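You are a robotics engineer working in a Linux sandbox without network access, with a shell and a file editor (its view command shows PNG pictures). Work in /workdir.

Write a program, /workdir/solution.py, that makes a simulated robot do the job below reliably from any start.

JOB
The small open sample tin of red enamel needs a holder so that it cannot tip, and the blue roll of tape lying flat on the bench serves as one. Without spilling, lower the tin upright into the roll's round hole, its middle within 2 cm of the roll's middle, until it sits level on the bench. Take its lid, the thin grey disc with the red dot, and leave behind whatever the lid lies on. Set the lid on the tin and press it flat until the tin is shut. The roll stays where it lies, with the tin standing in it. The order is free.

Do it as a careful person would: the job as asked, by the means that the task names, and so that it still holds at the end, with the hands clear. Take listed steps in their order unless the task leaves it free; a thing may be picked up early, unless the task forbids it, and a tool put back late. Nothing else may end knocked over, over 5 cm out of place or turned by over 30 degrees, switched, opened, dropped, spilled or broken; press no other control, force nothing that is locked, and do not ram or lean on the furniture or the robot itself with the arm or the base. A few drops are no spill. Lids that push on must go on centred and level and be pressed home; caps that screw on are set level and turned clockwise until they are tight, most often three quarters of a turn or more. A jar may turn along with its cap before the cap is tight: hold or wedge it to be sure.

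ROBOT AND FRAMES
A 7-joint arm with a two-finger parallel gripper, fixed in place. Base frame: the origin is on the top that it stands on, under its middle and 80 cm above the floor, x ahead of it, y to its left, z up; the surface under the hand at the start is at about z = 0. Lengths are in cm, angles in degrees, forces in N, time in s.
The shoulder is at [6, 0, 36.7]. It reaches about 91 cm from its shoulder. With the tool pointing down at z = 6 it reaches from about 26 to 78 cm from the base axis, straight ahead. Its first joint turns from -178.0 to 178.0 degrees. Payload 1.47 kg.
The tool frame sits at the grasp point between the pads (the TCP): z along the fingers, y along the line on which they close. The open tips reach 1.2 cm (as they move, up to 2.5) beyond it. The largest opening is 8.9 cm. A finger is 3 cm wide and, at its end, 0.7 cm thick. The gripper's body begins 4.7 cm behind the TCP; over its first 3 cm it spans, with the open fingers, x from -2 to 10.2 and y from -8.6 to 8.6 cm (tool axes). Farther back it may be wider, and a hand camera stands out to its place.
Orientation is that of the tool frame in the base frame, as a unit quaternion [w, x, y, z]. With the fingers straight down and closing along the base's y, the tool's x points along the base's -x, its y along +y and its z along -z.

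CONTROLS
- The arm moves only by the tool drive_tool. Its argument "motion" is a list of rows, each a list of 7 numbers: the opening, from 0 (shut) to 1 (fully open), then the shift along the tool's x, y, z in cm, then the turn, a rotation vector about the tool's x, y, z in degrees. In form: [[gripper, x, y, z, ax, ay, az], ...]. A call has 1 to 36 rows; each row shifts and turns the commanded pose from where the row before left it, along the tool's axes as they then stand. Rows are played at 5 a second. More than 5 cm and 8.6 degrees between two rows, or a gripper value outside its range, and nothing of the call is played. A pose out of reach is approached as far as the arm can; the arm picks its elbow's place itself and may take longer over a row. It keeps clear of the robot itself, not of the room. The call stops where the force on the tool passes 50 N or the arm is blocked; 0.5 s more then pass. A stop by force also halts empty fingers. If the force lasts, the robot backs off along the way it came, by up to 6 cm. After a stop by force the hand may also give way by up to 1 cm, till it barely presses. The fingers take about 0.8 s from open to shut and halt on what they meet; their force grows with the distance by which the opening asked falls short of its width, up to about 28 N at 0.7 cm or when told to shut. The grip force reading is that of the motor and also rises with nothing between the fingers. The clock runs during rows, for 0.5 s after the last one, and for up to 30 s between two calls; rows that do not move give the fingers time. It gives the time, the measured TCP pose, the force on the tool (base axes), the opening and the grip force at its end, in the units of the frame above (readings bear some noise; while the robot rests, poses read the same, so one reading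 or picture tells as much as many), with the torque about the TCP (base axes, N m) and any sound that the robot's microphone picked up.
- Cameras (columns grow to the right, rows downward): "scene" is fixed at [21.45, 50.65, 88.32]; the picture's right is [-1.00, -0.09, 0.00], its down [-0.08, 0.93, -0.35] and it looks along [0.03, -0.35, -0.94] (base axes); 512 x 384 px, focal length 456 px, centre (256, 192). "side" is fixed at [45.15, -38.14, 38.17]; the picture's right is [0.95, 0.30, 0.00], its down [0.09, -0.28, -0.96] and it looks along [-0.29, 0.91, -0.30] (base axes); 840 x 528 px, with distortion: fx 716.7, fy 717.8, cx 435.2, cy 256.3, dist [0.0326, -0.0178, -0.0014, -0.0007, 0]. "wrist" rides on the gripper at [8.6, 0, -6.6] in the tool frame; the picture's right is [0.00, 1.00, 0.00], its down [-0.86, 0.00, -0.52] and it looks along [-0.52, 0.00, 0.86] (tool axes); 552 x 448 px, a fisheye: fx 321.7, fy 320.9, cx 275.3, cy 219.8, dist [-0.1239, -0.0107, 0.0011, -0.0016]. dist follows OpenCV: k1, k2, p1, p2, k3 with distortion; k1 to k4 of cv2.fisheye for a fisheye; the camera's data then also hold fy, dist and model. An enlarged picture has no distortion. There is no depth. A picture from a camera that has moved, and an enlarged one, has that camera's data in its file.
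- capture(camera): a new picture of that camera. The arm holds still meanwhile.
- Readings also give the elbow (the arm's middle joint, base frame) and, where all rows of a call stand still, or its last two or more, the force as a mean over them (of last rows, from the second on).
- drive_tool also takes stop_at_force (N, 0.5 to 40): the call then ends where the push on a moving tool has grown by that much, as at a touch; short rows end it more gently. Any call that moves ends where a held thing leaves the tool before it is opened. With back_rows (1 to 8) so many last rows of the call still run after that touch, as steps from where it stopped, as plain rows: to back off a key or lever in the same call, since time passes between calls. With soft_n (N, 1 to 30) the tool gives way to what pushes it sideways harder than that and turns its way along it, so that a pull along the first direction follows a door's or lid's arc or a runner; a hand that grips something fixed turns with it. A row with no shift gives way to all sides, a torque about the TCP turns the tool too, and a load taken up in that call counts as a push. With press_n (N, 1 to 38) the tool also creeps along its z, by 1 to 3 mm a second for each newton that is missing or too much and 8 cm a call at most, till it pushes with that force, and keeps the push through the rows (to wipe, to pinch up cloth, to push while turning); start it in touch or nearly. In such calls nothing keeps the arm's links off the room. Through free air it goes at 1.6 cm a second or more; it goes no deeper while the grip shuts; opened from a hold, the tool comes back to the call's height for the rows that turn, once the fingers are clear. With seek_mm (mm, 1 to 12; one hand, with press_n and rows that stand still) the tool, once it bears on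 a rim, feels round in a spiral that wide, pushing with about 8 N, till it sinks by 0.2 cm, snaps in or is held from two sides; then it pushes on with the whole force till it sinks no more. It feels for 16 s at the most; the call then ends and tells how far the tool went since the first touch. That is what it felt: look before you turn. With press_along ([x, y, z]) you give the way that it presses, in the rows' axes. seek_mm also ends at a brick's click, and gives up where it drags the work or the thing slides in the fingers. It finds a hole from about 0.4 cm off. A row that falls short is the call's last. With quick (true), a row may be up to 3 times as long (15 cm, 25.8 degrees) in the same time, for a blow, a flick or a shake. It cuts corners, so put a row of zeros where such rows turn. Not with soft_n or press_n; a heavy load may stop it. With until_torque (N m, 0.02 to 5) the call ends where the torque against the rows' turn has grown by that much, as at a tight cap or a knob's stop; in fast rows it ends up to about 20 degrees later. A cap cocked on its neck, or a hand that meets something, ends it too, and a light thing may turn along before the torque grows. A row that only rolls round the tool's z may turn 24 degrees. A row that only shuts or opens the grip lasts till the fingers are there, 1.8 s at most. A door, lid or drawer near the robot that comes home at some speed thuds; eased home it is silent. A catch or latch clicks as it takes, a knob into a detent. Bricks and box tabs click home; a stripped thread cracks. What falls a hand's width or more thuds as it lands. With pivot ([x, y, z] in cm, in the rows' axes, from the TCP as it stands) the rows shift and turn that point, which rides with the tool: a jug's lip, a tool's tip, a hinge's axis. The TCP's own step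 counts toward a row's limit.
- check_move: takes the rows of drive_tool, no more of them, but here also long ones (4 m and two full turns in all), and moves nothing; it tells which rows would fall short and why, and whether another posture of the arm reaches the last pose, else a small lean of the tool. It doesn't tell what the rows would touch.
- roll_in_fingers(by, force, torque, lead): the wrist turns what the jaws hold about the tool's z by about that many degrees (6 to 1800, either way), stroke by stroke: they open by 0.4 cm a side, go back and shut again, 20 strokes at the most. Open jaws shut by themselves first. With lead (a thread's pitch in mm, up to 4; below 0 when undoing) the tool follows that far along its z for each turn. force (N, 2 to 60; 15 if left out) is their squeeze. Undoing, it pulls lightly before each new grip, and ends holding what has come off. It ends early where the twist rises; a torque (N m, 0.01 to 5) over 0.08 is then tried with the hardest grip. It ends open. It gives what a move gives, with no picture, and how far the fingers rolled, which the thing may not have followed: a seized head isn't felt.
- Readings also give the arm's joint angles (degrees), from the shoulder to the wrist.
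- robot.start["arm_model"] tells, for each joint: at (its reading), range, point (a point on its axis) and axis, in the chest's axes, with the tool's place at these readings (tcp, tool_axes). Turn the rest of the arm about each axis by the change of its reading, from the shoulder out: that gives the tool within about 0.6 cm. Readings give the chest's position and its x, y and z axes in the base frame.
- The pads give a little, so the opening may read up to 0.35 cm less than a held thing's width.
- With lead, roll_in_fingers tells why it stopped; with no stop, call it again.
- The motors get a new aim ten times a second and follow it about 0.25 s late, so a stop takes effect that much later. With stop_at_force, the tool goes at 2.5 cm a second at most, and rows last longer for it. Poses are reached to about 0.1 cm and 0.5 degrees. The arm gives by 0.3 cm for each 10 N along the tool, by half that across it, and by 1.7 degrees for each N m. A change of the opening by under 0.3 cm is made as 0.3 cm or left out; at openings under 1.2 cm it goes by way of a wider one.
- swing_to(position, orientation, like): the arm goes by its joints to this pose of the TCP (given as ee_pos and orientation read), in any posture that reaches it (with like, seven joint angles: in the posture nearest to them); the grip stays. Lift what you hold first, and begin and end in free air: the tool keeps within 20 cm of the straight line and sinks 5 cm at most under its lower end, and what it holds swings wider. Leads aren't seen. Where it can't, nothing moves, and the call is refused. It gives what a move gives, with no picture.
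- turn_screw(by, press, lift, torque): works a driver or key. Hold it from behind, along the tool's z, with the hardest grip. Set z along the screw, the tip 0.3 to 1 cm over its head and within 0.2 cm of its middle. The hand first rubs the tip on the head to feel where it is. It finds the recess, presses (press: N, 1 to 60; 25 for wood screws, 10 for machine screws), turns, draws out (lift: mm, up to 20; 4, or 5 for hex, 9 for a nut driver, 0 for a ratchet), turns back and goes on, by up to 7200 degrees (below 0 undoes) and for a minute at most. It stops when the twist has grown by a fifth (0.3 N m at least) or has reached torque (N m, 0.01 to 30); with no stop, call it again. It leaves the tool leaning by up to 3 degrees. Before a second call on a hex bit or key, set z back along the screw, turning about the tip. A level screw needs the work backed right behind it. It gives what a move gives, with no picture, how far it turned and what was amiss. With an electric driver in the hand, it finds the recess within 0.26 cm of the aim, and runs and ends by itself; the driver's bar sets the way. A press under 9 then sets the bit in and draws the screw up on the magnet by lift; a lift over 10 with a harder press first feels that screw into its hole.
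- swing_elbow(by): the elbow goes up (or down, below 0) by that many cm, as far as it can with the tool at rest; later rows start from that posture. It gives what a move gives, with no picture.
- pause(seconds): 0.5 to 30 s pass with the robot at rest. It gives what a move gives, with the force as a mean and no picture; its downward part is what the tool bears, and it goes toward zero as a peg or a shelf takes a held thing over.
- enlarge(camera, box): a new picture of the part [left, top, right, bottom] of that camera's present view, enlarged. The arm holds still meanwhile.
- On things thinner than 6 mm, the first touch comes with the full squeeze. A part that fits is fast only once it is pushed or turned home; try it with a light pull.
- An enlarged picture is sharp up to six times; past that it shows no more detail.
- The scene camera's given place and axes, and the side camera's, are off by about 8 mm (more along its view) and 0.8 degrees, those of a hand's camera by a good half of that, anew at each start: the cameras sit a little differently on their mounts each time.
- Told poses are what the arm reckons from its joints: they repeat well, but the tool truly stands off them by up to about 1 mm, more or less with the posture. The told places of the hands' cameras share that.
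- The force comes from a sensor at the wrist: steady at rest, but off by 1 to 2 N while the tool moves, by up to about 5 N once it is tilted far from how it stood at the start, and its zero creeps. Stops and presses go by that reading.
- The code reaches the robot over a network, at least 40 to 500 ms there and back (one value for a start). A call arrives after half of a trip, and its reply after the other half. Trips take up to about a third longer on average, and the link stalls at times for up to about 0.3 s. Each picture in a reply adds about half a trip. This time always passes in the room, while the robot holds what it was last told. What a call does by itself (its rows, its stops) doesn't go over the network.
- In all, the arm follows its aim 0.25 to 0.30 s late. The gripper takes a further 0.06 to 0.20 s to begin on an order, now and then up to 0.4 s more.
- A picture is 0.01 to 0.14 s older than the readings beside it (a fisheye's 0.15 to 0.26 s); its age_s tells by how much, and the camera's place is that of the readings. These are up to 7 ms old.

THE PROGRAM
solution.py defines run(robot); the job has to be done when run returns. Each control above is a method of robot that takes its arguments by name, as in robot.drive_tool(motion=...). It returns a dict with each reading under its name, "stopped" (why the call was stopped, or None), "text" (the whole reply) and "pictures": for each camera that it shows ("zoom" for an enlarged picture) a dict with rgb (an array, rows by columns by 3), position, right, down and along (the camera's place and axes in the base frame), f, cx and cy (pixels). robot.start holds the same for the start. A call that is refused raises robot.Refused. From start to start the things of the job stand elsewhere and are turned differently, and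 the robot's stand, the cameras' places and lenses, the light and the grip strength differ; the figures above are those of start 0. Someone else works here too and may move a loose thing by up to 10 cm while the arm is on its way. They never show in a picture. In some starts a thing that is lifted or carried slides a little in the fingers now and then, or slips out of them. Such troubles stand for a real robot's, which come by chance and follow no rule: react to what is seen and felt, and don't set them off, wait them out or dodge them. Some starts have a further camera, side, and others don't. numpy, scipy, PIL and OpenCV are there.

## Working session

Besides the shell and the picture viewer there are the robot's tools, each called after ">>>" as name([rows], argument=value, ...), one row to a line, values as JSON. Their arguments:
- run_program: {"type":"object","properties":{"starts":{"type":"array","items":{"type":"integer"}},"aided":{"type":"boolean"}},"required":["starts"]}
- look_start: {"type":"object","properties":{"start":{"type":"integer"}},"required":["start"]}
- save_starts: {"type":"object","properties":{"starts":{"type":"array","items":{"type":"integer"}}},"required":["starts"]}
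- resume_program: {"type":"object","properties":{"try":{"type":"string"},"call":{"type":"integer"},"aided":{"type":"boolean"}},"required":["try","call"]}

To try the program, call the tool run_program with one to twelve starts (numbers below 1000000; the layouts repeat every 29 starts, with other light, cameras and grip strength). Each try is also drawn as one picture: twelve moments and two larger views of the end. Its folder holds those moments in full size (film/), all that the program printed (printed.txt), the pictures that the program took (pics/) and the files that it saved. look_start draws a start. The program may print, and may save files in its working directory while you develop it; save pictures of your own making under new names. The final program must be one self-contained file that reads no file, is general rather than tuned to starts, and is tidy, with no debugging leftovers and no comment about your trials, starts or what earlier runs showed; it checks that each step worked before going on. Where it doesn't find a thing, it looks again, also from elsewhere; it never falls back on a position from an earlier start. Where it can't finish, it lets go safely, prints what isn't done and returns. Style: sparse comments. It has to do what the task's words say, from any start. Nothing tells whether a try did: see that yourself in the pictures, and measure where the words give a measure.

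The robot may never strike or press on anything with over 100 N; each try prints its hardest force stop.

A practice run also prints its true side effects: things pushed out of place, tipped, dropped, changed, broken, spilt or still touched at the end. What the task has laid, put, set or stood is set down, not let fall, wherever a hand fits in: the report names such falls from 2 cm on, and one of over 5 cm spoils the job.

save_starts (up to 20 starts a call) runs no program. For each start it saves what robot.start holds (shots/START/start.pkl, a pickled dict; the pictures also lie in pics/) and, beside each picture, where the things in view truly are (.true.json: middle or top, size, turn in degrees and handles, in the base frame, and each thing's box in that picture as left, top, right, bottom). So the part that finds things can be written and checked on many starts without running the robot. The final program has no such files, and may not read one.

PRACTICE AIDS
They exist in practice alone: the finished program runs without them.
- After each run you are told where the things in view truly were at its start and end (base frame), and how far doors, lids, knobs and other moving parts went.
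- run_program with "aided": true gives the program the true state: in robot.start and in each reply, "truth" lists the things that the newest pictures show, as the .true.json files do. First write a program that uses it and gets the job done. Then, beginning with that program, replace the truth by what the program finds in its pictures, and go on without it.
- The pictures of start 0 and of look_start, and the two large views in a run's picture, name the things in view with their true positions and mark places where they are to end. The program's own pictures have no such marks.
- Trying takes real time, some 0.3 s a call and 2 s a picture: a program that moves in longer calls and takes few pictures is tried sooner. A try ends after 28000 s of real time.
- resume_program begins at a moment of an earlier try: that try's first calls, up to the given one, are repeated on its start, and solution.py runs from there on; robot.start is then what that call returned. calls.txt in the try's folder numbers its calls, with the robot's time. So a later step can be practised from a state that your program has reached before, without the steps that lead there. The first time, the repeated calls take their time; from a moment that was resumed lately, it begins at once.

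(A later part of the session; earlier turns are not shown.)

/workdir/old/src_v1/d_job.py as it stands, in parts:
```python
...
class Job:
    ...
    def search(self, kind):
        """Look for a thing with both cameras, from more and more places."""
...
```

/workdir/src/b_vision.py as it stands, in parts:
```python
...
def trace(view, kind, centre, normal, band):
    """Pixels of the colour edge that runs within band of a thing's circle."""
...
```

```bash
cd /workdir && for s in 6 18 20 25 29 31 36; do echo == $s; grep -e "in_hand C" -e "set_down " -e "fit_mount" -e "aim_at_roll [\[N]" runs/011_start$s/trace.txt | cut -c1-130; cat runs/011_start$s/printed.txt; done
```

```text
== 6
   >> fit_mount roll ([ 0.017 -0.474  0.192 -0.151 -0.887  0.529] [31.637 40.559  2.53 ] 0.023)
   >> in_hand C([22.75 48.13  6.49] n[0.006 0.011] 180) [-0.009  0.088  1.438]
   >> in_hand C([68.93 12.69  9.64] n[-0.002  0.002] 180) [0.043 0.046 1.418]
   >> in_hand C([69.19 12.72  7.55] n[-0.002  0.001] 180) [0.055 0.064 1.443]
   >> set_down True 
   >> in_hand C([69.21 12.67  7.4 ] n[0.017 0.002] 180) [ 0.     0.058 -1.915]
   >> in_hand C([69.21 12.66 10.94] n[-0.001  0.002] 180) [ 0.039  0.037 -1.959]
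   >> in_hand C([39.82 34.42 10.89] n[-0.003 -0.002] 180) [-0.026  0.109 -1.907]
   >> aim_at_roll [31.616 40.564  2.53 ] 
   >> in_hand C([31.59 40.61 10.93] n[-0.002 -0.   ] 180) [-0.025  0.112 -1.888]
   >> in_hand C([31.59 40.57  7.42] n[0.    0.002] 180) [ 0.005  0.082 -1.881]
   >> set_down True 
Done: the tin is shut and stands in the roll.
== 18
   >> fit_mount roll ([ 0.464 -0.375  0.484  0.228 -0.587  0.478] [27.816 39.282  2.53 ] 0.014)
   >> in_hand C([22.73 48.08  6.55] n[0.005 0.008] 180) [0.066 0.072 1.334]
   >> in_hand C([43.51 20.75  9.61] n[-0.004  0.005] 180) [0.037 0.125 1.331]
   >> in_hand C([43.78 21.03  7.66] n[-0.004  0.006] 180) [0.063 0.09  1.376]
   >> set_down True 
   >> in_hand C([43.94 20.97  7.47] n[0.014 0.001] 180) [-0.024  0.139 -1.968]
   >> in_hand C([44.   20.95 11.01] n[0.001 0.001] 180) [ 0.044  0.133 -1.976]
   >> in_hand C([34.47 31.55 10.98] n[-0.002 -0.001] 180) [ 0.018  0.027 -1.943]
   >> aim_at_roll [27.851 39.266  2.53 ] 
   >> in_hand C([27.95 39.16 11.06] n[-0.004 -0.002] 180) [-0.034  0.094 -1.982]
   >> in_hand C([27.85 39.23  7.47] n[-0.002  0.003] 180) [-0.06   0.083 -1.948]
   >> set_down True 
Done: the tin is shut and stands in the roll.
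== 20
   >> fit_mount roll ([ 0.024 -0.118 -0.49  -0.109 -0.007  0.031] [48.085 18.743  2.53 ] 0.007)
   >> in_hand C([22.68 41.12  6.53] n[0.009 0.008] 180) [ 0.091 -0.004  1.388]
   >> in_hand C([49.12  1.25  9.87] n[-0.004 -0.078] 180) [ 0.328 -0.076  1.112]
   >> in_hand C([49.28  1.25  7.89] n[-0.004 -0.079] 180) [ 0.335 -0.062  1.103]
   >> set_down True 
   >> in_hand C([49.35  1.31  7.49] n[0.022 0.005] 180) [ 0.055 -0.106 -1.905]
   >> in_hand C([49.33  1.27 10.96] n[ 0. -0.] 180) [ 0.087 -0.083 -1.964]
   >> in_hand C([48.71  8.42 10.95] n[-0.001  0.008] 180) [ 0.048 -0.077 -1.931]
   >> aim_at_roll [48.046 18.76   2.53 ] 
   >> in_hand C([48.12 18.7  11.  ] n[0.001 0.006] 180) [ 0.079 -0.09  -1.852]
   >> in_hand C([48.1  18.74  7.54] n[-0.002  0.004] 180) [ 0.079 -0.081 -1.952]
   >> set_down True 
Done: the tin is shut and stands in the roll.
== 25
   >> fit_mount tin ([-0.338  0.272 -0.185  0.122 -0.546  0.15 ] [56.01  24.553  6.75 ] 0.01)
   >> in_hand C([26.23 44.59  6.53] n[0.006 0.01 ] 180) [0.061 0.081 1.39 ]
   >> in_hand C([55.62 24.41  9.62] n[0.003 0.006] 180) [0.053 0.058 1.391]
   >> in_hand C([56.   24.64  7.6 ] n[0.002 0.005] 180) [0.07  0.04  1.381]
   >> set_down True 
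   >> in_hand C([56.09 24.53  7.43] n[0.015 0.007] 180) [ 0.074  0.066 -1.978]
   >> in_hand C([56.06 24.5  10.94] n[0.001 0.001] 180) [ 0.068  0.029 -2.013]
   >> in_hand C([44.31 26.3  10.89] n[-0.002 -0.   ] 180) [ 0.032  0.062 -2.006]
   >> aim_at_roll [34.232 27.871  2.53 ] 
   >> in_hand C([34.26 27.88 10.91] n[-0.001  0.002] 180) [ 0.068  0.05  -1.973]
   >> in_hand C([34.25 27.79  7.46] n[0.003 0.003] 180) [ 0.031  0.086 -1.995]
   >> set_down True 
Done: the tin is shut and stands in the roll.
== 29
   >> fit_mount roll ([-0.215 -0.139 -1.128 -0.321  0.122  0.407] [42.721 35.839  2.53 ] 0.004)
   >> in_hand C([22.79 48.25  6.48] n[-0.004  0.013] 180) [0.008 0.021 1.368]
   >> in_hand C([38.54 17.66  9.49] n[ 0.004 -0.001] 180) [-0.068 -0.039  1.511]
   >> in_hand C([38.83 17.82  7.58] n[0.009 0.002] 180) [-0.049 -0.07   1.501]
   >> set_down True 
   >> in_hand C([38.85 17.81  7.41] n[0.02  0.015] 180) [ 0.051 -0.062 -1.972]
   >> in_hand C([38.82 17.82  8.11] n[ 0.001 -0.004] 180) [-0.013 -0.051  0.849]
   >> in_hand C([38.85 17.91  7.43] n[0.017 0.014] 180) [ 0.019 -0.076 -1.868]
   >> in_hand C([38.93 17.93  7.49] n[ 0.002 -0.005] 180) [ 0.16  -0.018  1.561]
   >> in_hand C([38.93 17.9   7.41] n[0.018 0.016] 180) [ 0.057 -0.079 -1.912]
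   >> in_hand C([38.96 17.92 10.87] n[-0.002  0.001] 180) [ 0.077 -0.083 -1.921]
   >> in_hand C([40.68 25.79 10.99] n[-0.003  0.006] 180) [ 0.048  0.011 -1.876]
   >> aim_at_roll [42.719 35.828  2.53 ] 
   >> in_hand C([42.64 35.78 10.98] n[0.002 0.006] 180) [ 0.005 -0.012 -1.882]
   >> in_hand C([42.71 35.92  7.43] n[-0.001  0.005] 180) [ 0.024 -0.059 -1.895]
   >> set_down True 
Beginning the step again: the tin has slid to the fingertips.
Beginning the step again: the tin has slid to the fingertips.
Done: the tin is shut and stands in the roll.
== 31
   >> fit_mount roll ([-0.115 -0.135  0.162  0.114  0.194  0.201] [37.258 24.84   2.53 ] 0.013)
   >> in_hand C([22.76 48.2   6.53] n[0.002 0.011] 180) [-0.038  0.044  1.408]
   >> in_hand C([67.35 12.66  9.63] n[ 0.003 -0.004] 180) [-0.125 -0.056  1.43 ]
   >> in_hand C([67.85 12.59  7.59] n[ 0.004 -0.004] 180) [-0.129 -0.022  1.463]
   >> set_down True 
   >> in_hand C([67.81 12.68  7.44] n[0.017 0.003] 180) [ 0.031 -0.032 -1.973]
   >> in_hand C([67.83 12.7  10.96] n[-0.001 -0.002] 180) [ 0.004 -0.025 -1.974]
   >> in_hand C([46.84 21.06 10.96] n[-0.005 -0.008] 180) [ 0.051  0.032 -1.958]
   >> aim_at_roll [37.256 24.811  2.53 ] 
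   >> in_hand C([37.34 24.84 10.92] n[-0.002 -0.002] 180) [ 0.088 -0.004 -1.881]
   >> in_hand C([37.2  24.75  7.46] n[-0.001 -0.004] 180) [ 0.045  0.012 -1.91 ]
   >> set_down True 
Done: the tin is shut and stands in the roll.
== 36
   >> fit_mount tin ([-0.02   0.291  0.283  0.146 -0.087 -0.296] [ 64.123 -23.948   6.75 ] 0.017)
   >> in_hand C([ 83.03 -24.88   6.5 ] n[ 0.009 -0.002] 180) [-0.617 -0.043  1.45 ]
   >> in_hand C([ 61.97 -23.     9.64] n[0.003 0.011] 180) [-0.688 -0.057  1.427]
   >> in_hand C([ 64.13 -23.91   7.86] n[0.004 0.011] 180) [-0.681 -0.057  1.381]
   >> set_down True 
   >> in_hand C([ 64.27 -23.92   7.45] n[ 0.016 -0.005] 180) [ 0.637 -0.078 -1.891]
   >> in_hand C([ 64.24 -23.91  10.97] n[-0.001 -0.   ] 180) [ 0.628 -0.096 -1.875]
   >> in_hand C([ 72.67 -19.21  10.94] n[-0.005  0.001] 180) [ 0.659 -0.07  -1.89 ]
   >> aim_at_roll [ 81.493 -14.115   2.53 ] 
   >> in_hand C([ 81.55 -14.16  10.97] n[-0.004  0.   ] 180) [ 0.64  -0.064 -1.907]
   >> in_hand C([ 81.54 -14.17   7.51] n[-0.004 -0.001] 180) [ 0.669 -0.065 -1.882]
   >> set_down True 
Done: the tin is shut and stands in the roll.
```

>>> run_program(starts=[65,74,80,82,85,77,67,63,59,60,61,62], aided=true)

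```text
start 65: the program ran to its end; ended at 134 s after 93 calls; force stops 0; side effects: none; picture: runs/012_start65/film.png
truly, at the start (base frame, cm): small enamel tin middle [64.2, -24.0, 3.6], turned -101.0 degrees; paint bench middle [35.0, 15.0, -40.0], turned 0.0 degrees
truly, at the end (base frame, cm): small enamel tin middle [81.6, -14.2, 3.6], turned -104.0 degrees; paint bench middle [35.0, 15.0, -40.0], turned 0.0 degrees; lid middle [81.6, -14.2, 7.4], turned -8.0 degrees; masking tape middle [81.6, -14.2, 1.3], turned 0.0 degrees; dial middle [83.0, -25.0, 4.8], turned to 0.0 degrees (shut 0.0, open 355.0); kitchen timer middle [83.0, -25.0, 1.7], turned 0.0 degrees; bare batten middle [105.0, 1.3, 0.9], turned 88.0 degrees; pencilled batten middle [114.0, 0.3, 0.9], turned 92.0 degrees
truly, parts that move: dial turns from 0 (shut) to 355 (open) degrees: 0 at the start, 0 to 0 on the way, 0 at the end
Done: the tin is shut and stands in the roll.

start 74: the program ran to its end; ended at 159 s after 93 calls; force stops 0; side effects: none; picture: runs/012_start74/film.png
truly, at the start (base frame, cm): small enamel tin middle [36.6, -32.9, 3.6], turned 142.0 degrees; paint bench middle [35.0, 15.0, -40.0], turned 0.0 degrees
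truly, at the end (base frame, cm): small enamel tin middle [73.8, -14.5, 3.6], turned 178.0 degrees; paint bench middle [35.0, 15.0, -40.0], turned 0.0 degrees; lid middle [73.8, -14.6, 7.4], turned 5.0 degrees; masking tape middle [73.9, -14.5, 1.3], turned 0.0 degrees; dial middle [83.0, -25.0, 4.8], turned to 0.1 degrees (shut 0.0, open 355.0); kitchen timer middle [83.0, -25.0, 1.7], turned 0.0 degrees; bare batten middle [105.0, -0.3, 0.9], turned 88.0 degrees
truly, parts that move: dial turns from 0 (shut) to 355 (open) degrees: 0 at the start, 0 to 0.1 on the way, 0.1 at the end
Done: the tin is shut and stands in the roll.

start 80: the program ran to its end; ended at 151 s after 95 calls; force stops 0; side effects: none; picture: runs/012_start80/film.png
truly, at the start (base frame, cm): small enamel tin middle [59.4, -28.1, 3.6], turned -20.0 degrees; paint bench middle [35.0, 15.0, -40.0], turned 0.0 degrees
truly, at the end (base frame, cm): small enamel tin middle [72.2, -15.7, 3.6], turned -6.0 degrees; paint bench middle [35.0, 15.0, -40.0], turned 0.0 degrees; lid middle [72.2, -15.8, 7.4], turned 4.0 degrees; masking tape middle [72.2, -15.8, 1.3], turned 0.0 degrees; dial middle [83.0, -25.0, 4.8], turned to 0.0 degrees (shut 0.0, open 355.0); kitchen timer middle [83.0, -25.0, 1.7], turned 0.0 degrees; bare batten middle [105.0, -0.9, 0.9], turned 88.0 degrees
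truly, parts that move: dial turns from 0 (shut) to 355 (open) degrees: 0 at the start, 0 to 0 on the way, 0 at the end
Done: the tin is shut and stands in the roll.

start 82: the program ran to its end; ended at 147 s after 103 calls; force stops 0; side effects: none; picture: runs/012_start82/film.png
truly, at the start (base frame, cm): small enamel tin middle [57.1, -18.6, 3.6], turned -69.0 degrees; paint bench middle [35.0, 15.0, -40.0], turned 0.0 degrees
truly, at the end (base frame, cm): small enamel tin middle [76.9, -13.1, 3.6], turned -62.0 degrees; paint bench middle [35.0, 15.0, -40.0], turned 0.0 degrees; lid middle [76.9, -13.1, 7.4], turned -1.0 degrees; masking tape middle [76.9, -13.1, 1.3], turned 0.0 degrees; dial middle [83.0, -25.0, 4.8], turned to 0.0 degrees (shut 0.0, open 355.0); kitchen timer middle [83.0, -25.0, 1.7], turned 0.0 degrees; bare batten middle [105.0, 3.6, 0.9], turned 88.0 degrees
truly, parts that move: dial turns from 0 (shut) to 355 (open) degrees: 0 at the start, 0 to 0 on the way, 0 at the end
Done: the tin is shut and stands in the roll.

start 85: the program ran to its end; ended at 169 s after 114 calls; force stops 0; side effects: none; picture: runs/012_start85/film.png
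truly, at the start (base frame, cm): small enamel tin middle [28.7, -35.1, 3.6], turned -65.0 degrees; paint bench middle [35.0, 15.0, -40.0], turned 0.0 degrees
truly, at the end (base frame, cm): small enamel tin middle [49.3, -26.1, 3.6], turned -42.0 degrees; paint bench middle [35.0, 15.0, -40.0], turned 0.0 degrees; lid middle [49.3, -26.1, 7.3], turned -18.0 degrees; masking tape middle [49.4, -26.1, 1.3], turned 0.0 degrees; spray cup middle [31.9, 9.3, 6.0], turned 0.0 degrees; dial middle [83.0, -25.0, 4.8], turned to 0.0 degrees (shut 0.0, open 355.0); kitchen timer middle [83.0, -25.0, 1.7], turned 0.0 degrees
truly, parts that move: dial turns from 0 (shut) to 355 (open) degrees: 0 at the start, 0 to 0 on the way, 0 at the end
Beginning the step again: the tin slipped out of the fingers.
Done: the tin is shut and stands in the roll.

start 77: the program ran to its end; ended at 187 s after 114 calls; force stops 0; side effects: none; picture: runs/012_start77/film.png
truly, at the start (base frame, cm): small enamel tin middle [52.4, 1.2, 3.6], turned 61.0 degrees; paint bench middle [28.3, -28.3, -40.0], turned 135.0 degrees; lid middle [22.6, 33.9, 6.4], turned 135.0 degrees; dial middle [22.6, 33.9, 4.8], turned to 0.0 degrees (shut 0.0, open 355.0); kitchen timer middle [22.6, 33.9, 1.7], turned 135.0 degrees; masking tape middle [30.7, 12.9, 1.3], turned 135.0 degrees
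truly, at the end (base frame, cm): small enamel tin middle [30.8, 13.0, 3.6], turned 98.0 degrees; paint bench middle [28.3, -28.3, -40.0], turned 135.0 degrees; lid middle [30.8, 13.0, 7.4], turned 110.0 degrees; masking tape middle [30.7, 12.9, 1.3], turned 135.0 degrees; dial middle [22.6, 33.9, 4.8], turned to 0.0 degrees (shut 0.0, open 355.0); kitchen timer middle [22.6, 33.9, 1.7], turned 135.0 degrees; spray cup middle [34.5, -26.5, 6.0], turned 135.0 degrees
truly, parts that move: dial turns from 0 (shut) to 355 (open) degrees: 0 at the start, 0 to 0 on the way, 0 at the end
Beginning the step again: the tin slipped out of the fingers.
Done: the tin is shut and stands in the roll.

start 67: the program ran to its end; ended at 159 s after 90 calls; force stops 0; side effects: none; picture: runs/012_start67/film.png
truly, at the start (base frame, cm): small enamel tin middle [44.2, 4.9, 3.6], turned -41.0 degrees; paint bench middle [24.7, -17.7, -40.0], turned 135.0 degrees; spray cup middle [30.9, -15.9, 6.0], turned 135.0 degrees; water bottle cap middle [44.1, -25.7, 0.6], turned 135.0 degrees
truly, at the end (base frame, cm): small enamel tin middle [24.2, 54.2, 3.6], turned 23.0 degrees; paint bench middle [24.7, -17.7, -40.0], turned 135.0 degrees; lid middle [24.2, 54.2, 7.3], turned 132.0 degrees; dial middle [19.1, 44.5, 4.8], turned to 0.0 degrees (shut 0.0, open 355.0); masking tape middle [24.3, 54.2, 1.3], turned 135.0 degrees; kitchen timer middle [19.1, 44.5, 1.7], turned 135.0 degrees; bare batten middle [-12.7, 43.8, 0.9], turned -137.0 degrees; pencilled batten middle [-18.4, 50.9, 0.9], turned -133.0 degrees
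truly, parts that move: dial turns from 0 (shut) to 355 (open) degrees: 0 at the start, 0 to 0 on the way, 0 at the end
Done: the tin is shut and stands in the roll.

start 63: the program ran to its end; ended at 156 s after 94 calls; force stops 0; side effects: none; picture: runs/012_start63/film.png
truly, at the start (base frame, cm): small enamel tin middle [47.4, 32.2, 3.6], turned 166.0 degrees; paint bench middle [28.3, -21.2, -40.0], turned 135.0 degrees; masking tape middle [31.9, 24.3, 1.3], turned 135.0 degrees; lid middle [22.6, 41.0, 6.4], turned 135.0 degrees; dial middle [22.6, 41.0, 4.8], turned to 0.0 degrees (shut 0.0, open 355.0); kitchen timer middle [22.6, 41.0, 1.7], turned 135.0 degrees
truly, at the end (base frame, cm): small enamel tin middle [31.8, 24.2, 3.6], turned 171.0 degrees; paint bench middle [28.3, -21.2, -40.0], turned 135.0 degrees; lid middle [31.8, 24.2, 7.3], turned 110.0 degrees; masking tape middle [31.9, 24.3, 1.3], turned 135.0 degrees; dial middle [22.6, 41.0, 4.8], turned to 0.0 degrees (shut 0.0, open 355.0); kitchen timer middle [22.6, 41.0, 1.7], turned 135.0 degrees; spray cup middle [34.5, -19.4, 6.0], turned 135.0 degrees
truly, parts that move: dial turns from 0 (shut) to 355 (open) degrees: 0 at the start, 0 to 0 on the way, 0 at the end
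Done: the tin is shut and stands in the roll.

start 59: the program ran to its end; ended at 155 s after 90 calls; force stops 0; side effects: none; picture: runs/012_start59/film.png
truly, at the start (base frame, cm): small enamel tin middle [31.8, 30.7, 3.6], turned 33.0 degrees; paint bench middle [28.3, -14.1, -40.0], turned 135.0 degrees; lid middle [22.6, 48.1, 6.4], turned 135.0 degrees; masking tape middle [50.7, 34.0, 1.3], turned 135.0 degrees; dial middle [22.6, 48.1, 4.8], turned to 0.0 degrees (shut 0.0, open 355.0); kitchen timer middle [22.6, 48.1, 1.7], turned 135.0 degrees
truly, at the end (base frame, cm): small enamel tin middle [50.7, 34.0, 3.6], turned 20.0 degrees; paint bench middle [28.3, -14.1, -40.0], turned 135.0 degrees; lid middle [50.7, 34.0, 7.3], turned 101.0 degrees; masking tape middle [50.7, 34.0, 1.3], turned 135.0 degrees; dial middle [22.6, 48.1, 4.8], turned to 0.0 degrees (shut 0.0, open 355.0); kitchen timer middle [22.6, 48.1, 1.7], turned 135.0 degrees
truly, parts that move: dial turns from 0 (shut) to 355 (open) degrees: 0 at the start, 0 to 0 on the way, 0 at the end
Done: the tin is shut and stands in the roll.

start 60: the program ran to its end; ended at 149 s after 93 calls; force stops 0; side effects: none; picture: runs/012_start60/film.png
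truly, at the start (base frame, cm): small enamel tin middle [67.7, 12.6, 3.6], turned 42.0 degrees; paint bench middle [28.3, -14.1, -40.0], turned 135.0 degrees; spray cup middle [34.5, -12.3, 6.0], turned 135.0 degrees; masking tape middle [37.2, 24.7, 1.3], turned 135.0 degrees; water bottle cap middle [47.6, -22.2, 0.6], turned 135.0 degrees
truly, at the end (base frame, cm): small enamel tin middle [37.1, 24.6, 3.6], turned 70.0 degrees; paint bench middle [28.3, -14.1, -40.0], turned 135.0 degrees; lid middle [37.1, 24.6, 7.3], turned 102.0 degrees; masking tape middle [37.2, 24.7, 1.3], turned 135.0 degrees; dial middle [22.6, 48.1, 4.8], turned to 0.0 degrees (shut 0.0, open 355.0); kitchen timer middle [22.6, 48.1, 1.7], turned 135.0 degrees; spray cup middle [34.5, -12.3, 6.0], turned 135.0 degrees
truly, parts that move: dial turns from 0 (shut) to 355 (open) degrees: 0 at the start, 0 to 0 on the way, 0 at the end
Done: the tin is shut and stands in the roll.

start 61: the program ran to its end; ended at 148 s after 96 calls; force stops 0; side effects: none; picture: runs/012_start61/film.png
truly, at the start (base frame, cm): small enamel tin middle [62.9, 13.3, 3.6], turned -143.0 degrees; paint bench middle [28.3, -14.1, -40.0], turned 135.0 degrees; lid middle [22.6, 48.1, 6.4], turned 135.0 degrees; dial middle [22.6, 48.1, 4.8], turned to 0.0 degrees (shut 0.0, open 355.0); kitchen timer middle [22.6, 48.1, 1.7], turned 135.0 degrees; masking tape middle [43.5, 22.4, 1.3], turned 135.0 degrees
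truly, at the end (base frame, cm): small enamel tin middle [43.4, 22.4, 3.6], turned -126.0 degrees; paint bench middle [28.3, -14.1, -40.0], turned 135.0 degrees; lid middle [43.4, 22.4, 7.3], turned 93.0 degrees; masking tape middle [43.5, 22.4, 1.3], turned 135.0 degrees; dial middle [22.6, 48.1, 4.8], turned to 0.0 degrees (shut 0.0, open 355.0); spray cup middle [34.5, -12.3, 6.0], turned 135.0 degrees; kitchen timer middle [22.6, 48.1, 1.7], turned 135.0 degrees
truly, parts that move: dial turns from 0 (shut) to 355 (open) degrees: 0 at the start, 0 to 0 on the way, 0 at the end
Done: the tin is shut and stands in the roll.

start 62: the program ran to its end; ended at 139 s after 89 calls; force stops 0; side effects: none; picture: runs/012_start62/film.png
truly, at the start (base frame, cm): small enamel tin middle [42.6, 25.3, 3.6], turned -96.0 degrees; paint bench middle [28.3, -14.1, -40.0], turned 135.0 degrees; masking tape middle [25.9, 32.3, 1.3], turned 135.0 degrees; lid middle [22.6, 48.1, 6.4], turned 135.0 degrees; dial middle [22.6, 48.1, 4.8], turned to 0.0 degrees (shut 0.0, open 355.0); kitchen timer middle [22.6, 48.1, 1.7], turned 135.0 degrees; spray cup middle [34.5, -12.3, 6.0], turned 135.0 degrees
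truly, at the end (base frame, cm): small enamel tin middle [25.9, 32.3, 3.6], turned -72.0 degrees; paint bench middle [28.3, -14.1, -40.0], turned 135.0 degrees; lid middle [25.9, 32.3, 7.3], turned 123.0 degrees; masking tape middle [25.9, 32.3, 1.3], turned 135.0 degrees; dial middle [22.6, 48.1, 4.8], turned to 0.0 degrees (shut 0.0, open 355.0); kitchen timer middle [22.6, 48.1, 1.7], turned 135.0 degrees; bare batten middle [-10.2, 46.4, 0.9], turned -137.0 degrees; spray cup middle [34.5, -12.3, 6.0], turned 135.0 degrees
truly, parts that move: dial turns from 0 (shut) to 355 (open) degrees: 0 at the start, 0 to 0 on the way, 0 at the end
Done: the tin is shut and stands in the roll.
```

View /workdir/runs/012_start85/film.png

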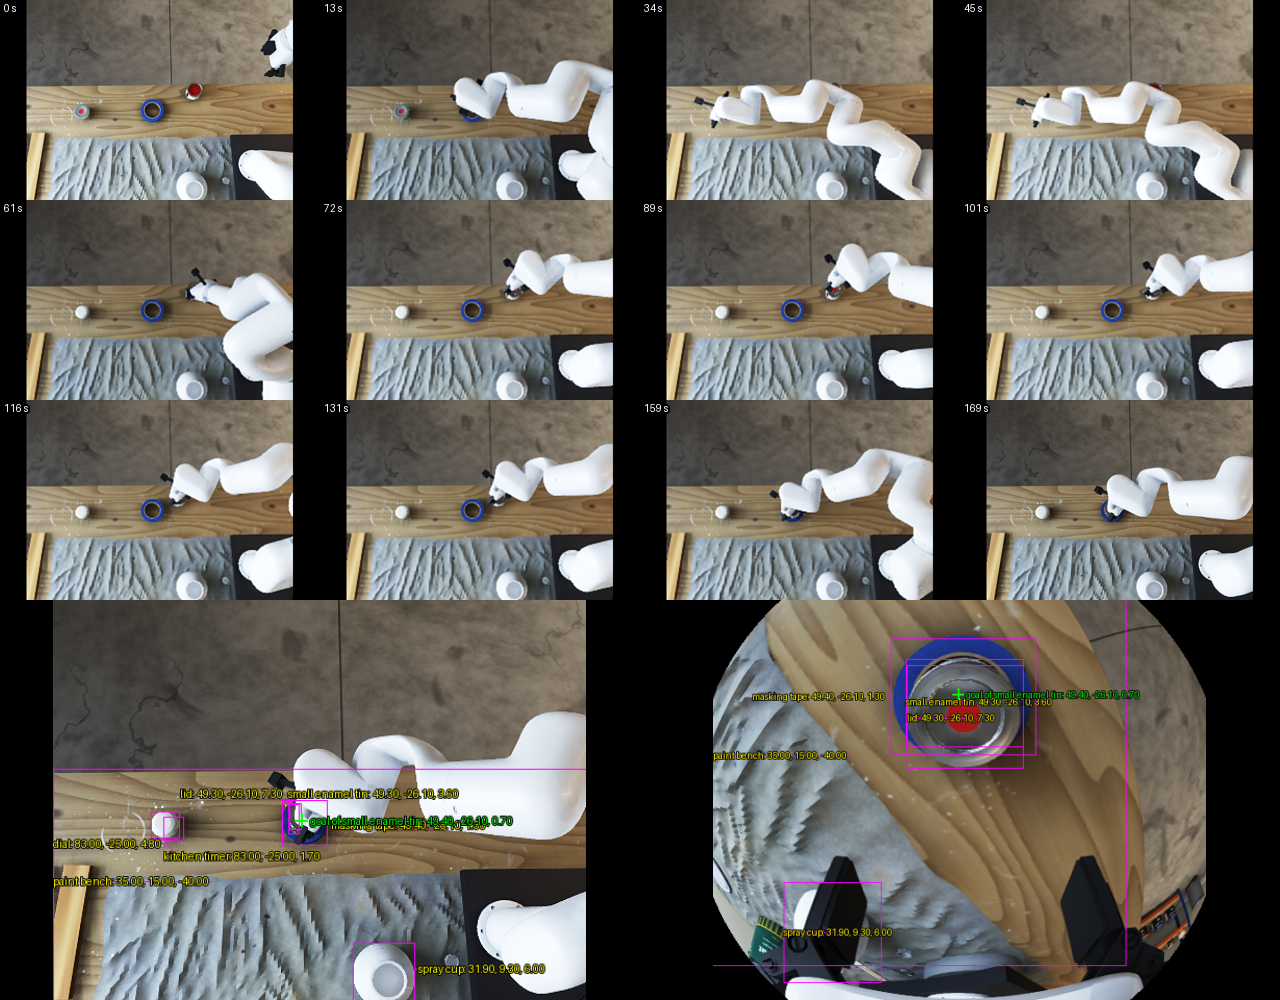

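```bash
cd /workdir && cat > dev/summ.py <<'EOF'
import sys,glob,re,ast,numpy as np
for d in sorted(glob.glob('runs/'+sys.argv[1]+'_start*'),key=lambda x:int(x.split('start')[-1])):
    try: L=open(d+'/trace.txt').read().split('\n')
    except Exception: continue
    pos={}; moves=[]; last=''; hands=[]; notes=[]; fmax=0
    for l in L:
        m=re.match(r'\s+TRUE (.*) \((\[.*\]), (.*)\)',l)
        if m:
            n,p=m[1],np.array(ast.literal_eval(m[2]))
            if n in pos and np.linalg.norm(p-pos[n])>0.6 and not any(k in last for k in('take_','carry','hold_at','set_down','level','lower_tin')): moves.append((n,pos[n].tolist(),p.tolist(),last.split()[0]))
            pos[n]=p
        elif re.match(r'\d',l):
            last=l
            m=re.search(r'F (\[.*?\])',l)
            if m and 'press_lid' not in l: fmax=max(fmax,np.linalg.norm(ast.literal_eval(m[1])))
            if "snap" in l: notes.append('snap@%.0f'%ast.literal_eval(m[1])[2])
        elif '>> in_hand' in l: hands.append(float(re.findall(r'-?\d+\.\d*',l)[-1]))
        elif '>> set_down' in l: notes.append(l.split()[2][0])
        elif '>> fit_mount' in l: notes.append('fit%.3f'%float(re.findall(r'-?\d+\.\d*',l)[-1]))
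        elif '>> aim_at' in l and 'None' in l: notes.append(l.split()[1]+'-None')
        elif '>> measure' in l and 'None' in l: notes.append('no-'+l.split()[2])
    print(d.split('/')[1],moves or '',' '.join(notes),'F%.1f'%fmax,'| hand',' '.join('%.1f'%h for h in hands))
EOF
python3 dev/summ.py 012
```

```text
012_start59  fit0.007 T snap@24 T F2.5 | hand 1.3 1.3 1.3 -1.9 -1.9 -1.9 -2.0 -1.9
012_start60  fit0.004 T snap@19 T F2.7 | hand 1.3 1.3 1.3 -1.9 -2.0 -2.0 -2.0 -2.0
012_start61  fit0.007 T snap@21 T F2.9 | hand 1.4 1.5 1.4 -1.9 -1.9 -1.9 -1.9 -1.9
012_start62  fit0.008 T snap@22 T F2.5 | hand 1.4 1.4 1.4 -1.9 -1.9 -1.9 -2.0 -1.9
012_start63  fit0.006 T snap@25 T F2.5 | hand 1.4 1.4 1.4 -2.0 -2.0 -2.0 -2.0 -2.0
012_start65  fit0.013 T snap@20 T F2.0 | hand 1.4 1.4 1.4 -1.9 -1.9 -1.9 -1.9 -1.9
012_start67  fit0.009 T snap@24 T F2.5 | hand 1.4 1.4 1.4 -2.0 -2.0 -1.9 -2.0 -2.0
012_start74  fit0.007 T snap@24 T F2.6 | hand 1.5 1.5 1.5 -1.9 -1.9 -1.9 -1.9 -1.9
012_start77  fit0.012 T snap@22 T F2.7 | hand 1.5 1.4 1.4 -1.9 -1.9 -1.9 -1.9 -1.9 -1.9 -1.4
012_start80  fit0.008 T snap@21 T F2.4 | hand 1.3 1.3 1.3 -2.0 -2.0 -2.0 -2.0 -2.0
012_start82  fit0.015 T snap@24 F T F2.9 | hand 1.3 1.2 1.2 -2.0 0.3 0.2 0.3 0.3 0.3 0.3 0.3
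012_start85  fit0.009 T snap@26 T F2.3 | hand 1.4 1.4 1.4 -1.9 -2.0 -1.9 -1.9 -1.8 -1.6 -1.6
```

```bash
cd /workdir && grep -n "take_tin" runs/012_start82/trace.txt | head -1; awk '/grip<take_tin/{f=1} f' runs/012_start82/trace.txt | grep -v -e "enlarge<" -e "capture<" -e "measure lid" | cut -c1-175
```

```text
112:68 move<travel<take_tin 98.3 [57.26, -18.69, 11.15] F [0.2, -0.2, -0.2] w 8.89 0.1   | [0.04, 0.03, 0.01] [-35.1, 30.0, 14.2, 120.2, -17.4, 21.4, 12.3]
72 jaws<grip<take_tin 104.4 [57.21, -18.63, 5.36] F [0.2, -0.3, 0.1] w 7.59 0.2   | [0.05, 0.04, 0.01] [-32.5, 38.5, 10.6, 118.2, -22.0, 14.9, 16.1]
73 jaws<grip<take_tin 106.3 [57.2, -18.63, 5.37] F [0.1, -0.3, 0.1] w 7.21 27.2   | [0.06, 0.05, 0.0] [-32.5, 38.4, 10.6, 118.2, -22.0, 14.9, 16.0]
   >> in_hand C([ 57.3  -18.67   7.43] n[ 0.022 -0.007] 180) [ 0.466 -0.004 -2.008]
75 move<take_tin 109.2 [57.23, -18.62, 8.92] F [0.2, -0.2, -2.6] w 7.17 27.7   | [0.03, 0.03, 0.01] [-34.5, 33.3, 13.2, 119.6, -19.9, 18.9, 14.3]
      TRUE small enamel tin ([57.2, -18.6, 4.8], 0)
      TRUE lid ([57.2, -18.6, 8.5], 0)
   >> in_hand C([ 57.27 -18.66   8.64] n[-0.009  0.004] 180) [0.006 0.024 0.287]
77 move<rise<hold_at<carry_tin<aim_at_roll<lower_tin 111.6 [57.21, -18.6, 11.2] F [-0.2, -0.1, -2.5] w 7.17 27.7   | [0.01, -0.03, 0.01] [-35.8, 30.0, 14.9, 120.2, -18.2, 21.6
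      TRUE small enamel tin ([57.2, -18.6, 7.0], 0)
      TRUE lid ([57.2, -18.6, 10.8], 0)
78 move<hold_at<carry_tin<aim_at_roll<lower_tin 116.3 [67.01, -15.83, 11.16] F [-0.1, -0.2, -2.9] w 7.17 27.7   | [0.03, -0.02, 0.01] [-29.7, 42.7, 16.8, 98.1, -18.6, 31.8, 7.
      TRUE small enamel tin ([67.0, -15.8, 7.0], 0)
      TRUE lid ([67.0, -15.8, 10.8], 0)
   >> in_hand C([ 67.04 -15.84  10.92] n[-0.01   0.002] 180) [-0.015  0.005  0.245]
80 move<hold_at<carry_tin<aim_at_roll<lower_tin 121.2 [76.86, -13.14, 11.11] F [-0.1, -0.3, -2.5] w 7.17 28.2   | [0.05, -0.02, 0.02] [-20.8, 60.3, 16.7, 65.5, -19.0, 46.7, 9.
      TRUE small enamel tin ([76.9, -13.1, 7.0], 0)
      TRUE lid ([76.9, -13.1, 10.7], 0)
      TRUE small enamel tin ([76.9, -13.1, 6.9], 0)
   >> measure roll C([ 76.97 -13.13   2.53] n[0. 0.] 90) 
   >> aim_at_roll [ 76.965 -13.134   2.53 ] 
      TRUE small enamel tin ([76.9, -13.1, 7.0], 0)
      TRUE lid ([76.9, -13.1, 10.8], 0)
   >> in_hand C([ 76.93 -13.17  10.86] n[-0.009  0.001] 180) [0.033 0.02  0.26 ]
83 move<settle<set_down<lower_tin 122.9 [76.77, -13.08, 10.59] F [0.3, 0.1, -2.5] w 7.17 27.9   | [-0.01, 0.04, 0.0] [-20.8, 60.5, 16.6, 65.9, -19.1, 46.0, 9.3]
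      TRUE small enamel tin ([76.8, -13.1, 6.5], 0)
      TRUE lid ([76.8, -13.1, 10.2], 0)
84 move<settle<set_down<lower_tin 124.1 [76.89, -13.03, 10.62] F [0.2, 0.0, -2.3] w 7.17 27.6   | [0.0, 0.03, 0.0] [-20.7, 60.8, 16.6, 65.5, -19.0, 46.1, 9.3]
      TRUE small enamel tin ([76.9, -13.0, 6.5], 0)
      TRUE lid ([76.9, -13.0, 10.3], 0)
85 move<settle<set_down<lower_tin 125.4 [76.77, -13.07, 10.62] F [0.3, -0.1, -2.4] w 7.17 27.8   | [0.02, 0.05, 0.01] [-20.8, 60.5, 16.6, 66.0, -19.0, 45.9, 9.3]
      TRUE small enamel tin ([76.8, -13.1, 6.5], 0)
      TRUE lid ([76.8, -13.1, 10.3], 0)
86 move<set_down<lower_tin 127.2 [76.78, -13.11, 10.16] F [0.4, -0.2, -1.9] w 7.17 27.8 stopped in row 6: the force on the tool changed by  | [0.08, 0.04, 0.01] [-20.7, 61.1, 
      TRUE small enamel tin ([76.7, -13.1, 6.0], 2)
      TRUE lid ([76.8, -13.1, 9.8], 2)
      TRUE masking tape ([76.9, -13.1, 1.3], 0)
   >> in_hand C([ 76.89 -13.11   9.91] n[ 0.016 -0.007] 180) [ 0.068 -0.016  0.262]
88 move<set_down<lower_tin 128.9 [76.8, -13.09, 11.32] F [0.1, -0.1, -2.4] w 7.17 27.5   | [0.02, 0.01, 0.0] [-20.8, 59.9, 16.6, 66.0, -18.8, 46.6, 9.1]
      TRUE small enamel tin ([76.7, -13.0, 7.2], 2)
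      TRUE lid ([76.8, -13.1, 10.9], 2)
   >> set_down False 
      TRUE small enamel tin ([76.7, -13.1, 7.2], 2)
   >> in_hand C([ 76.88 -13.11  11.06] n[ 0.022 -0.008] 180) [0.033 0.003 0.269]
90 move<hold_at<carry_tin<aim_at_roll<lower_tin 129.9 [76.93, -13.07, 11.23] F [0.3, 0.1, -2.5] w 7.17 28.0   | [0.0, 0.04, 0.01] [-20.7, 60.2, 16.6, 65.5, -18.8, 46.7, 9.1]
      TRUE small enamel tin ([76.8, -13.0, 7.1], 2)
      TRUE lid ([76.9, -13.1, 10.9], 2)
   >> measure roll C([ 76.88 -13.13   2.53] n[0. 0.] 91) 
   >> aim_at_roll [ 76.879 -13.133   2.53 ] 
   >> in_hand C([ 76.98 -13.1   10.98] n[ 0.022 -0.008] 180) [0.011 0.021 0.259]
93 move<settle<set_down<lower_tin 131.6 [76.96, -13.17, 10.68] F [-0.1, -0.4, -2.2] w 7.17 28.1   | [0.06, -0.01, 0.02] [-20.6, 60.9, 16.4, 65.0, -18.8, 46.4, 9.0]
      TRUE small enamel tin ([76.9, -13.1, 6.5], 2)
      TRUE lid ([77.0, -13.2, 10.3], 2)
94 move<set_down<lower_tin 136.9 [77.02, -13.14, 7.85] F [0.2, -0.1, -2.3] w 7.17 27.4 stopped in row 24: the force on the tool changed b  | [0.01, 0.02, 0.01] [-20.0, 64.3, 1
      TRUE small enamel tin ([77.0, -13.1, 3.7], 2)
      TRUE lid ([77.1, -13.1, 7.5], 2)
   >> in_hand C([ 77.1  -13.16   7.61] n[ 0.018 -0.007] 180) [0.038 0.008 0.255]
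   >> set_down True 
96 jaws<let_go<lower_tin 138.5 [77.02, -13.14, 7.84] F [-0.1, 0.0, -0.1] w 8.05 0.0   | [0.01, -0.01, 0.01] [-20.0, 64.3, 15.6, 63.7, -19.0, 44.3, 9.1]
      TRUE small enamel tin ([76.9, -13.1, 3.6], 1)
      TRUE lid ([76.9, -13.1, 7.4], 1)
97 jaws<let_go<lower_tin 140.0 [77.02, -13.14, 7.84] F [0.1, -0.1, 0.0] w 8.89 0.0   | [0.02, 0.01, 0.01] [-20.0, 64.3, 15.6, 63.7, -19.0, 44.3, 9.1]
98 move<lower_tin 142.4 [77.04, -13.12, 10.98] F [0.1, -0.3, 0.0] w 8.89 0.0   | [0.05, 0.02, 0.01] [-20.3, 60.7, 16.1, 64.8, -18.3, 46.7, 8.8]
99 move<rise<travel<study 144.7 [77.05, -13.15, 18.39] F [0.2, -0.2, -0.1] w 8.89 0.1   | [0.04, 0.04, 0.01] [-20.6, 54.1, 17.0, 64.2, -16.4, 53.9, 7.7]
100 move<travel<study 146.1 [72.98, -12.37, 18.43] F [0.1, -0.1, 0.3] w 8.89 0.1   | [0.01, 0.03, 0.01] [-20.3, 52.8, 16.9, 63.5, -14.9, 65.6, 6.8]
   >> follow lid True 
   >> measure roll C([ 76.89 -13.18   2.53] n[0. 0.] 71) 
```

```bash
cd /workdir && for s in 77 85; do echo == $s; awk '/grip<take_tin/{f=1} f' runs/012_start$s/trace.txt | grep -v -e "enlarge<" -e "capture<" -e "measure lid" | cut -c1-175 | head -22; done; grep -l "slipped" runs/*/printed.txt
```

```text
== 77
71 jaws<grip<take_tin 116.6 [52.46, 1.2, 5.54] F [0.0, -0.1, 0.2] w 7.56 0.1   | [0.03, 0.0, 0.0] [13.5, 30.9, -10.5, 128.3, 15.2, 21.8, -11.3]
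72 jaws<grip<take_tin 118.6 [52.47, 1.2, 5.55] F [-0.1, 0.1, 0.7] w 7.11 27.3   | [0.0, -0.03, -0.01] [13.5, 30.9, -10.5, 128.3, 15.1, 21.8, -11.3]
   >> in_hand C([52.49  1.16  7.45] n[ 0.018 -0.003] 180) [ 0.027  0.031 -1.903]
74 move<take_tin 121.8 [52.48, 1.19, 9.01] F [0.1, 0.1, -2.2] w 7.11 26.9   | [-0.02, 0.01, 0.01] [15.1, 25.3, -12.7, 129.4, 12.7, 26.3, -9.5]
      TRUE small enamel tin ([52.5, 1.2, 7.0], 0)
      TRUE lid ([52.5, 1.2, 10.8], 0)
   >> in_hand C([52.53  1.13 10.93] n[-0.001 -0.   ] 180) [ 0.048  0.057 -1.92 ]
76 move<hold_at<carry_tin<aim_at_roll<lower_tin 127.4 [43.64, 5.97, 9.2] F [0.0, 0.8, 1.3] w 7.28 1.1 stopped in row 6: the force on the tool changed by  | [0.06, -0.03, -0.02
      TRUE small enamel tin ([43.8, 6.2, 3.6], 0)
      TRUE lid ([43.8, 6.2, 7.3], 0)
77 jaws<let_go<let_go_safely 130.0 [43.77, 5.93, 9.61] F [0.1, 0.4, -0.3] w 7.95 0.1   | [-0.06, 0.01, -0.01] [19.0, 13.5, -9.1, 147.2, 7.5, 19.3, -16.4]
78 jaws<let_go<let_go_safely 131.6 [43.77, 5.93, 9.61] F [0.2, 0.1, -0.4] w 8.88 0.1   | [-0.01, 0.02, 0.0] [19.0, 13.5, -9.1, 147.2, 7.5, 19.3, -16.4]
79 move<rise<let_go_safely 133.2 [43.56, 5.88, 12.81] F [0.3, 0.1, 0.0] w 8.88 0.0   | [-0.01, 0.04, 0.0] [20.6, 7.1, -11.2, 147.7, 3.0, 25.3, -12.8]
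80 move<rise<travel<study 134.7 [43.52, 5.92, 16.8] F [-0.2, 0.4, 0.0] w 8.88 0.1   | [-0.06, -0.04, 0.0] [20.7, 0.0, -11.7, 147.1, -0.2, 33.0, -10.5]
81 move<travel<study 137.5 [29.04, 12.03, 16.8] F [0.3, 0.1, -0.1] w 8.88 0.1   | [-0.01, 0.03, 0.0] [28.5, -24.1, -0.9, 170.2, -1.4, 33.9, 1.6]
   >> follow roll True 
   >> measure roll C([30.64 12.85  2.53] n[0. 0.] 180) 
84 move<rise<travel<study 139.7 [28.99, 12.07, 18.19] F [0.1, 0.0, 0.3] w 8.88 0.0   | [0.01, 0.0, 0.0] [28.6, -27.4, -0.7, 169.5, -1.2, 37.9, 1.7]
85 move<travel<study 142.3 [39.66, 5.34, 18.22] F [-0.1, 0.3, 0.3] w 8.88 0.0   | [-0.04, 0.0, 0.01] [17.4, -9.6, -8.6, 154.5, -3.0, 34.7, 2.3]
   >> follow lid True 
88 move<travel<take_tin 145.5 [43.82, 6.15, 11.07] F [0.1, 0.1, 0.1] w 8.88 0.1   | [-0.01, -0.01, 0.0] [17.5, 10.8, -7.6, 147.1, 3.1, 22.2, -1.9]
   >> look_closer ([43.847  6.151  7.466] [0. 0. 1.]) 
== 85
71 jaws<grip<take_tin 107.0 [28.73, -35.14, 5.48] F [-0.3, 0.1, 0.1] w 7.58 0.0   | [0.0, -0.05, 0.0] [-78.3, 27.1, 17.4, 137.5, -25.7, 18.2, 19.0]
72 jaws<grip<take_tin 108.8 [28.74, -35.14, 5.48] F [0.2, 0.1, 0.4] w 7.1 23.9   | [0.0, -0.07, 0.03] [-78.4, 27.1, 17.5, 137.5, -25.6, 18.2, 19.0]
      TRUE small enamel tin ([28.7, -35.1, 3.6], 0)
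      TRUE lid ([28.7, -35.1, 7.3], 0)
   >> in_hand C([ 28.66 -35.14   7.42] n[ 0.009 -0.015] 180) [-0.045  0.059 -1.936]
74 move<take_tin 111.7 [28.64, -35.09, 8.99] F [0.1, 0.2, -2.1] w 7.1 24.1   | [-0.02, 0.01, 0.01] [-82.1, 20.7, 22.3, 139.1, -20.0, 22.9, 14.7]
      TRUE small enamel tin ([28.6, -35.0, 7.1], 0)
      TRUE lid ([28.6, -35.0, 10.8], 0)
   >> in_hand C([ 28.6  -35.1   10.95] n[0.002 0.   ] 180) [-0.018  0.033 -1.962]
76 move<hold_at<carry_tin<aim_at_roll<lower_tin 116.2 [36.36, -31.74, 9.05] F [0.0, 0.3, 0.2] w 7.25 0.1 stopped in row 6: the force on the tool changed by  | [-0.04, -0.02, 0
      TRUE small enamel tin ([36.5, -31.6, 3.6], 0)
      TRUE lid ([36.5, -31.6, 7.3], 0)
77 jaws<let_go<let_go_safely 117.7 [36.38, -31.72, 9.06] F [-0.2, 0.2, 0.0] w 8.03 0.0   | [-0.03, -0.03, 0.01] [-76.0, 24.6, 27.3, 134.0, -25.6, 26.2, 10.8]
      TRUE small enamel tin ([36.4, -31.7, 3.6], 0)
      TRUE lid ([36.4, -31.7, 7.3], 0)
78 jaws<let_go<let_go_safely 119.1 [36.38, -31.72, 9.06] F [-0.3, 0.2, 0.1] w 8.88 0.1   | [-0.02, -0.04, 0.0] [-76.0, 24.6, 27.3, 134.0, -25.6, 26.2, 10.8]
79 move<rise<let_go_safely 120.5 [36.39, -31.69, 12.95] F [-0.1, 0.1, -0.1] w 8.88 0.1   | [0.0, -0.01, 0.01] [-79.5, 18.0, 32.1, 134.8, -18.5, 31.2, 5.7]
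80 move<rise<travel<study 122.0 [36.32, -31.73, 16.95] F [-0.3, 0.2, 0.2] w 8.88 0.1   | [-0.02, -0.05, 0.01] [-81.9, 11.4, 35.4, 134.5, -11.1, 36.8, 0.3]
81 move<travel<study 124.4 [45.78, -23.96, 16.99] F [-0.4, 0.3, 0.3] w 8.88 0.2   | [-0.03, -0.06, 0.01] [-71.2, 17.3, 40.4, 128.7, -17.5, 39.3, 12.2]
   >> follow roll True 
   >> measure roll C([ 49.32 -26.09   2.53] n[0. 0.] 180) 
84 move<rise<travel<study 126.0 [45.77, -23.94, 18.45] F [-0.3, 0.3, 0.0] w 8.88 0.2   | [-0.02, -0.04, 0.01] [-72.0, 15.1, 41.5, 128.4, -15.1, 41.2, 10.5]
runs/007_start6/printed.txt
runs/009_start29/printed.txt
runs/009_start32/printed.txt
runs/009_start35/printed.txt
runs/011_start35/printed.txt
runs/012_start77/printed.txt
runs/012_start85/printed.txt
```

```bash
cd /workdir && ls shots/0 shots/0/pics 2>/dev/null; python3 - <<'EOF'
import pickle,json,glob,numpy as np
T={}
for s in range(29):
    th={}
    for f in glob.glob(f'shots/{s}/**/*.true.json',recursive=True):
        j=json.load(open(f))
        items=j if isinstance(j,list) else j.get('things',j)
        for t in items:
            th[t['name']]=t.get('centre') or t.get('middle') or t.get('top')
    tin,roll,lid=th.get('small enamel tin'),th.get('masking tape'),th.get('lid')
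    T[s]=(tin,roll,lid)
    print(s,tin,roll,lid, round(float(np.hypot(*(np.array(tin)-roll)[:2])),1) if tin and roll else None)
json.dump(T,open('dev/layouts.json','w'))
EOF
```

```text
shots/0:
pics
start.pkl

shots/0/pics:
000_scene.json
000_scene.png
000_scene.true.json
000_side.json
000_side.png
000_side.true.json
000_wrist.json
000_wrist.png
000_wrist.true.json
0 [38.7, 17.7, 3.6] None [22.6, 48.1, 6.4] None
1 [31.8, 30.7, 3.6] [50.7, 34.0, 1.3] [22.6, 48.1, 6.4] 19.2
2 [67.7, 12.6, 3.6] [37.2, 24.7, 1.3] None 32.8
3 [62.9, 13.3, 3.6] [43.5, 22.4, 1.3] [22.6, 48.1, 6.4] 21.4
4 [42.6, 25.3, 3.6] [25.9, 32.3, 1.3] [22.6, 48.1, 6.4] 18.1
5 [47.4, 32.2, 3.6] [31.9, 24.3, 1.3] [22.6, 41.0, 6.4] 17.4
6 [69.1, 12.7, 3.6] [31.6, 40.5, 1.3] [22.6, 48.1, 6.4] 46.7
7 [64.2, -24.0, 3.6] None None None
8 [71.3, 12.3, 3.6] [44.0, 24.9, 1.3] [22.6, 48.1, 6.4] 30.1
9 [44.2, 4.9, 3.6] [24.3, 54.2, 1.3] [19.1, 44.5, 6.4] 53.2
10 [59.8, 10.3, 3.6] [41.8, 17.2, 1.3] [26.2, 44.5, 6.4] 19.3
11 [51.7, 19.6, 3.6] [38.1, 33.2, 1.3] [22.6, 48.1, 6.4] 19.2
12 [72.4, 14.3, 3.6] [32.6, 24.1, 1.3] [22.6, 48.1, 6.4] 41.0
13 [50.6, 27.4, 3.6] [38.7, 22.1, 1.3] [22.6, 48.1, 6.4] 13.0
14 [56.1, 24.7, 3.6] [30.3, 23.0, 1.3] [26.2, 44.5, 6.4] 25.9
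15 [63.4, 19.9, 3.6] [39.1, 24.3, 1.3] [22.6, 48.1, 6.4] 24.7
16 [36.6, -32.9, 3.6] [73.9, -14.5, 1.3] None 41.6
17 [67.6, 18.8, 3.6] [43.0, 19.9, 1.3] [26.2, 44.5, 6.4] 24.6
18 [43.8, 21.0, 3.6] [27.9, 39.3, 1.3] [22.6, 48.1, 6.4] 24.2
19 [52.4, 1.2, 3.6] None None None
20 [49.2, 1.2, 3.6] [48.0, 18.7, 1.3] None 17.5
21 [29.3, 28.5, 3.6] [38.3, 43.4, 1.3] [22.6, 48.1, 6.4] 17.4
22 [59.4, -28.1, 3.6] None None None
23 [63.7, 15.3, 3.6] [54.8, 24.1, 1.3] [22.6, 48.1, 6.4] 12.5
24 [57.1, -18.6, 3.6] None None None
25 [55.9, 24.5, 3.6] [34.2, 27.9, 1.3] [26.2, 44.5, 6.4] 22.0
26 [46.2, 3.3, 3.6] [38.2, 21.4, 1.3] None 19.8
27 [28.7, -35.1, 3.6] None None None
28 [44.3, 9.3, 3.6] [34.0, 21.0, 1.3] None 15.6
```

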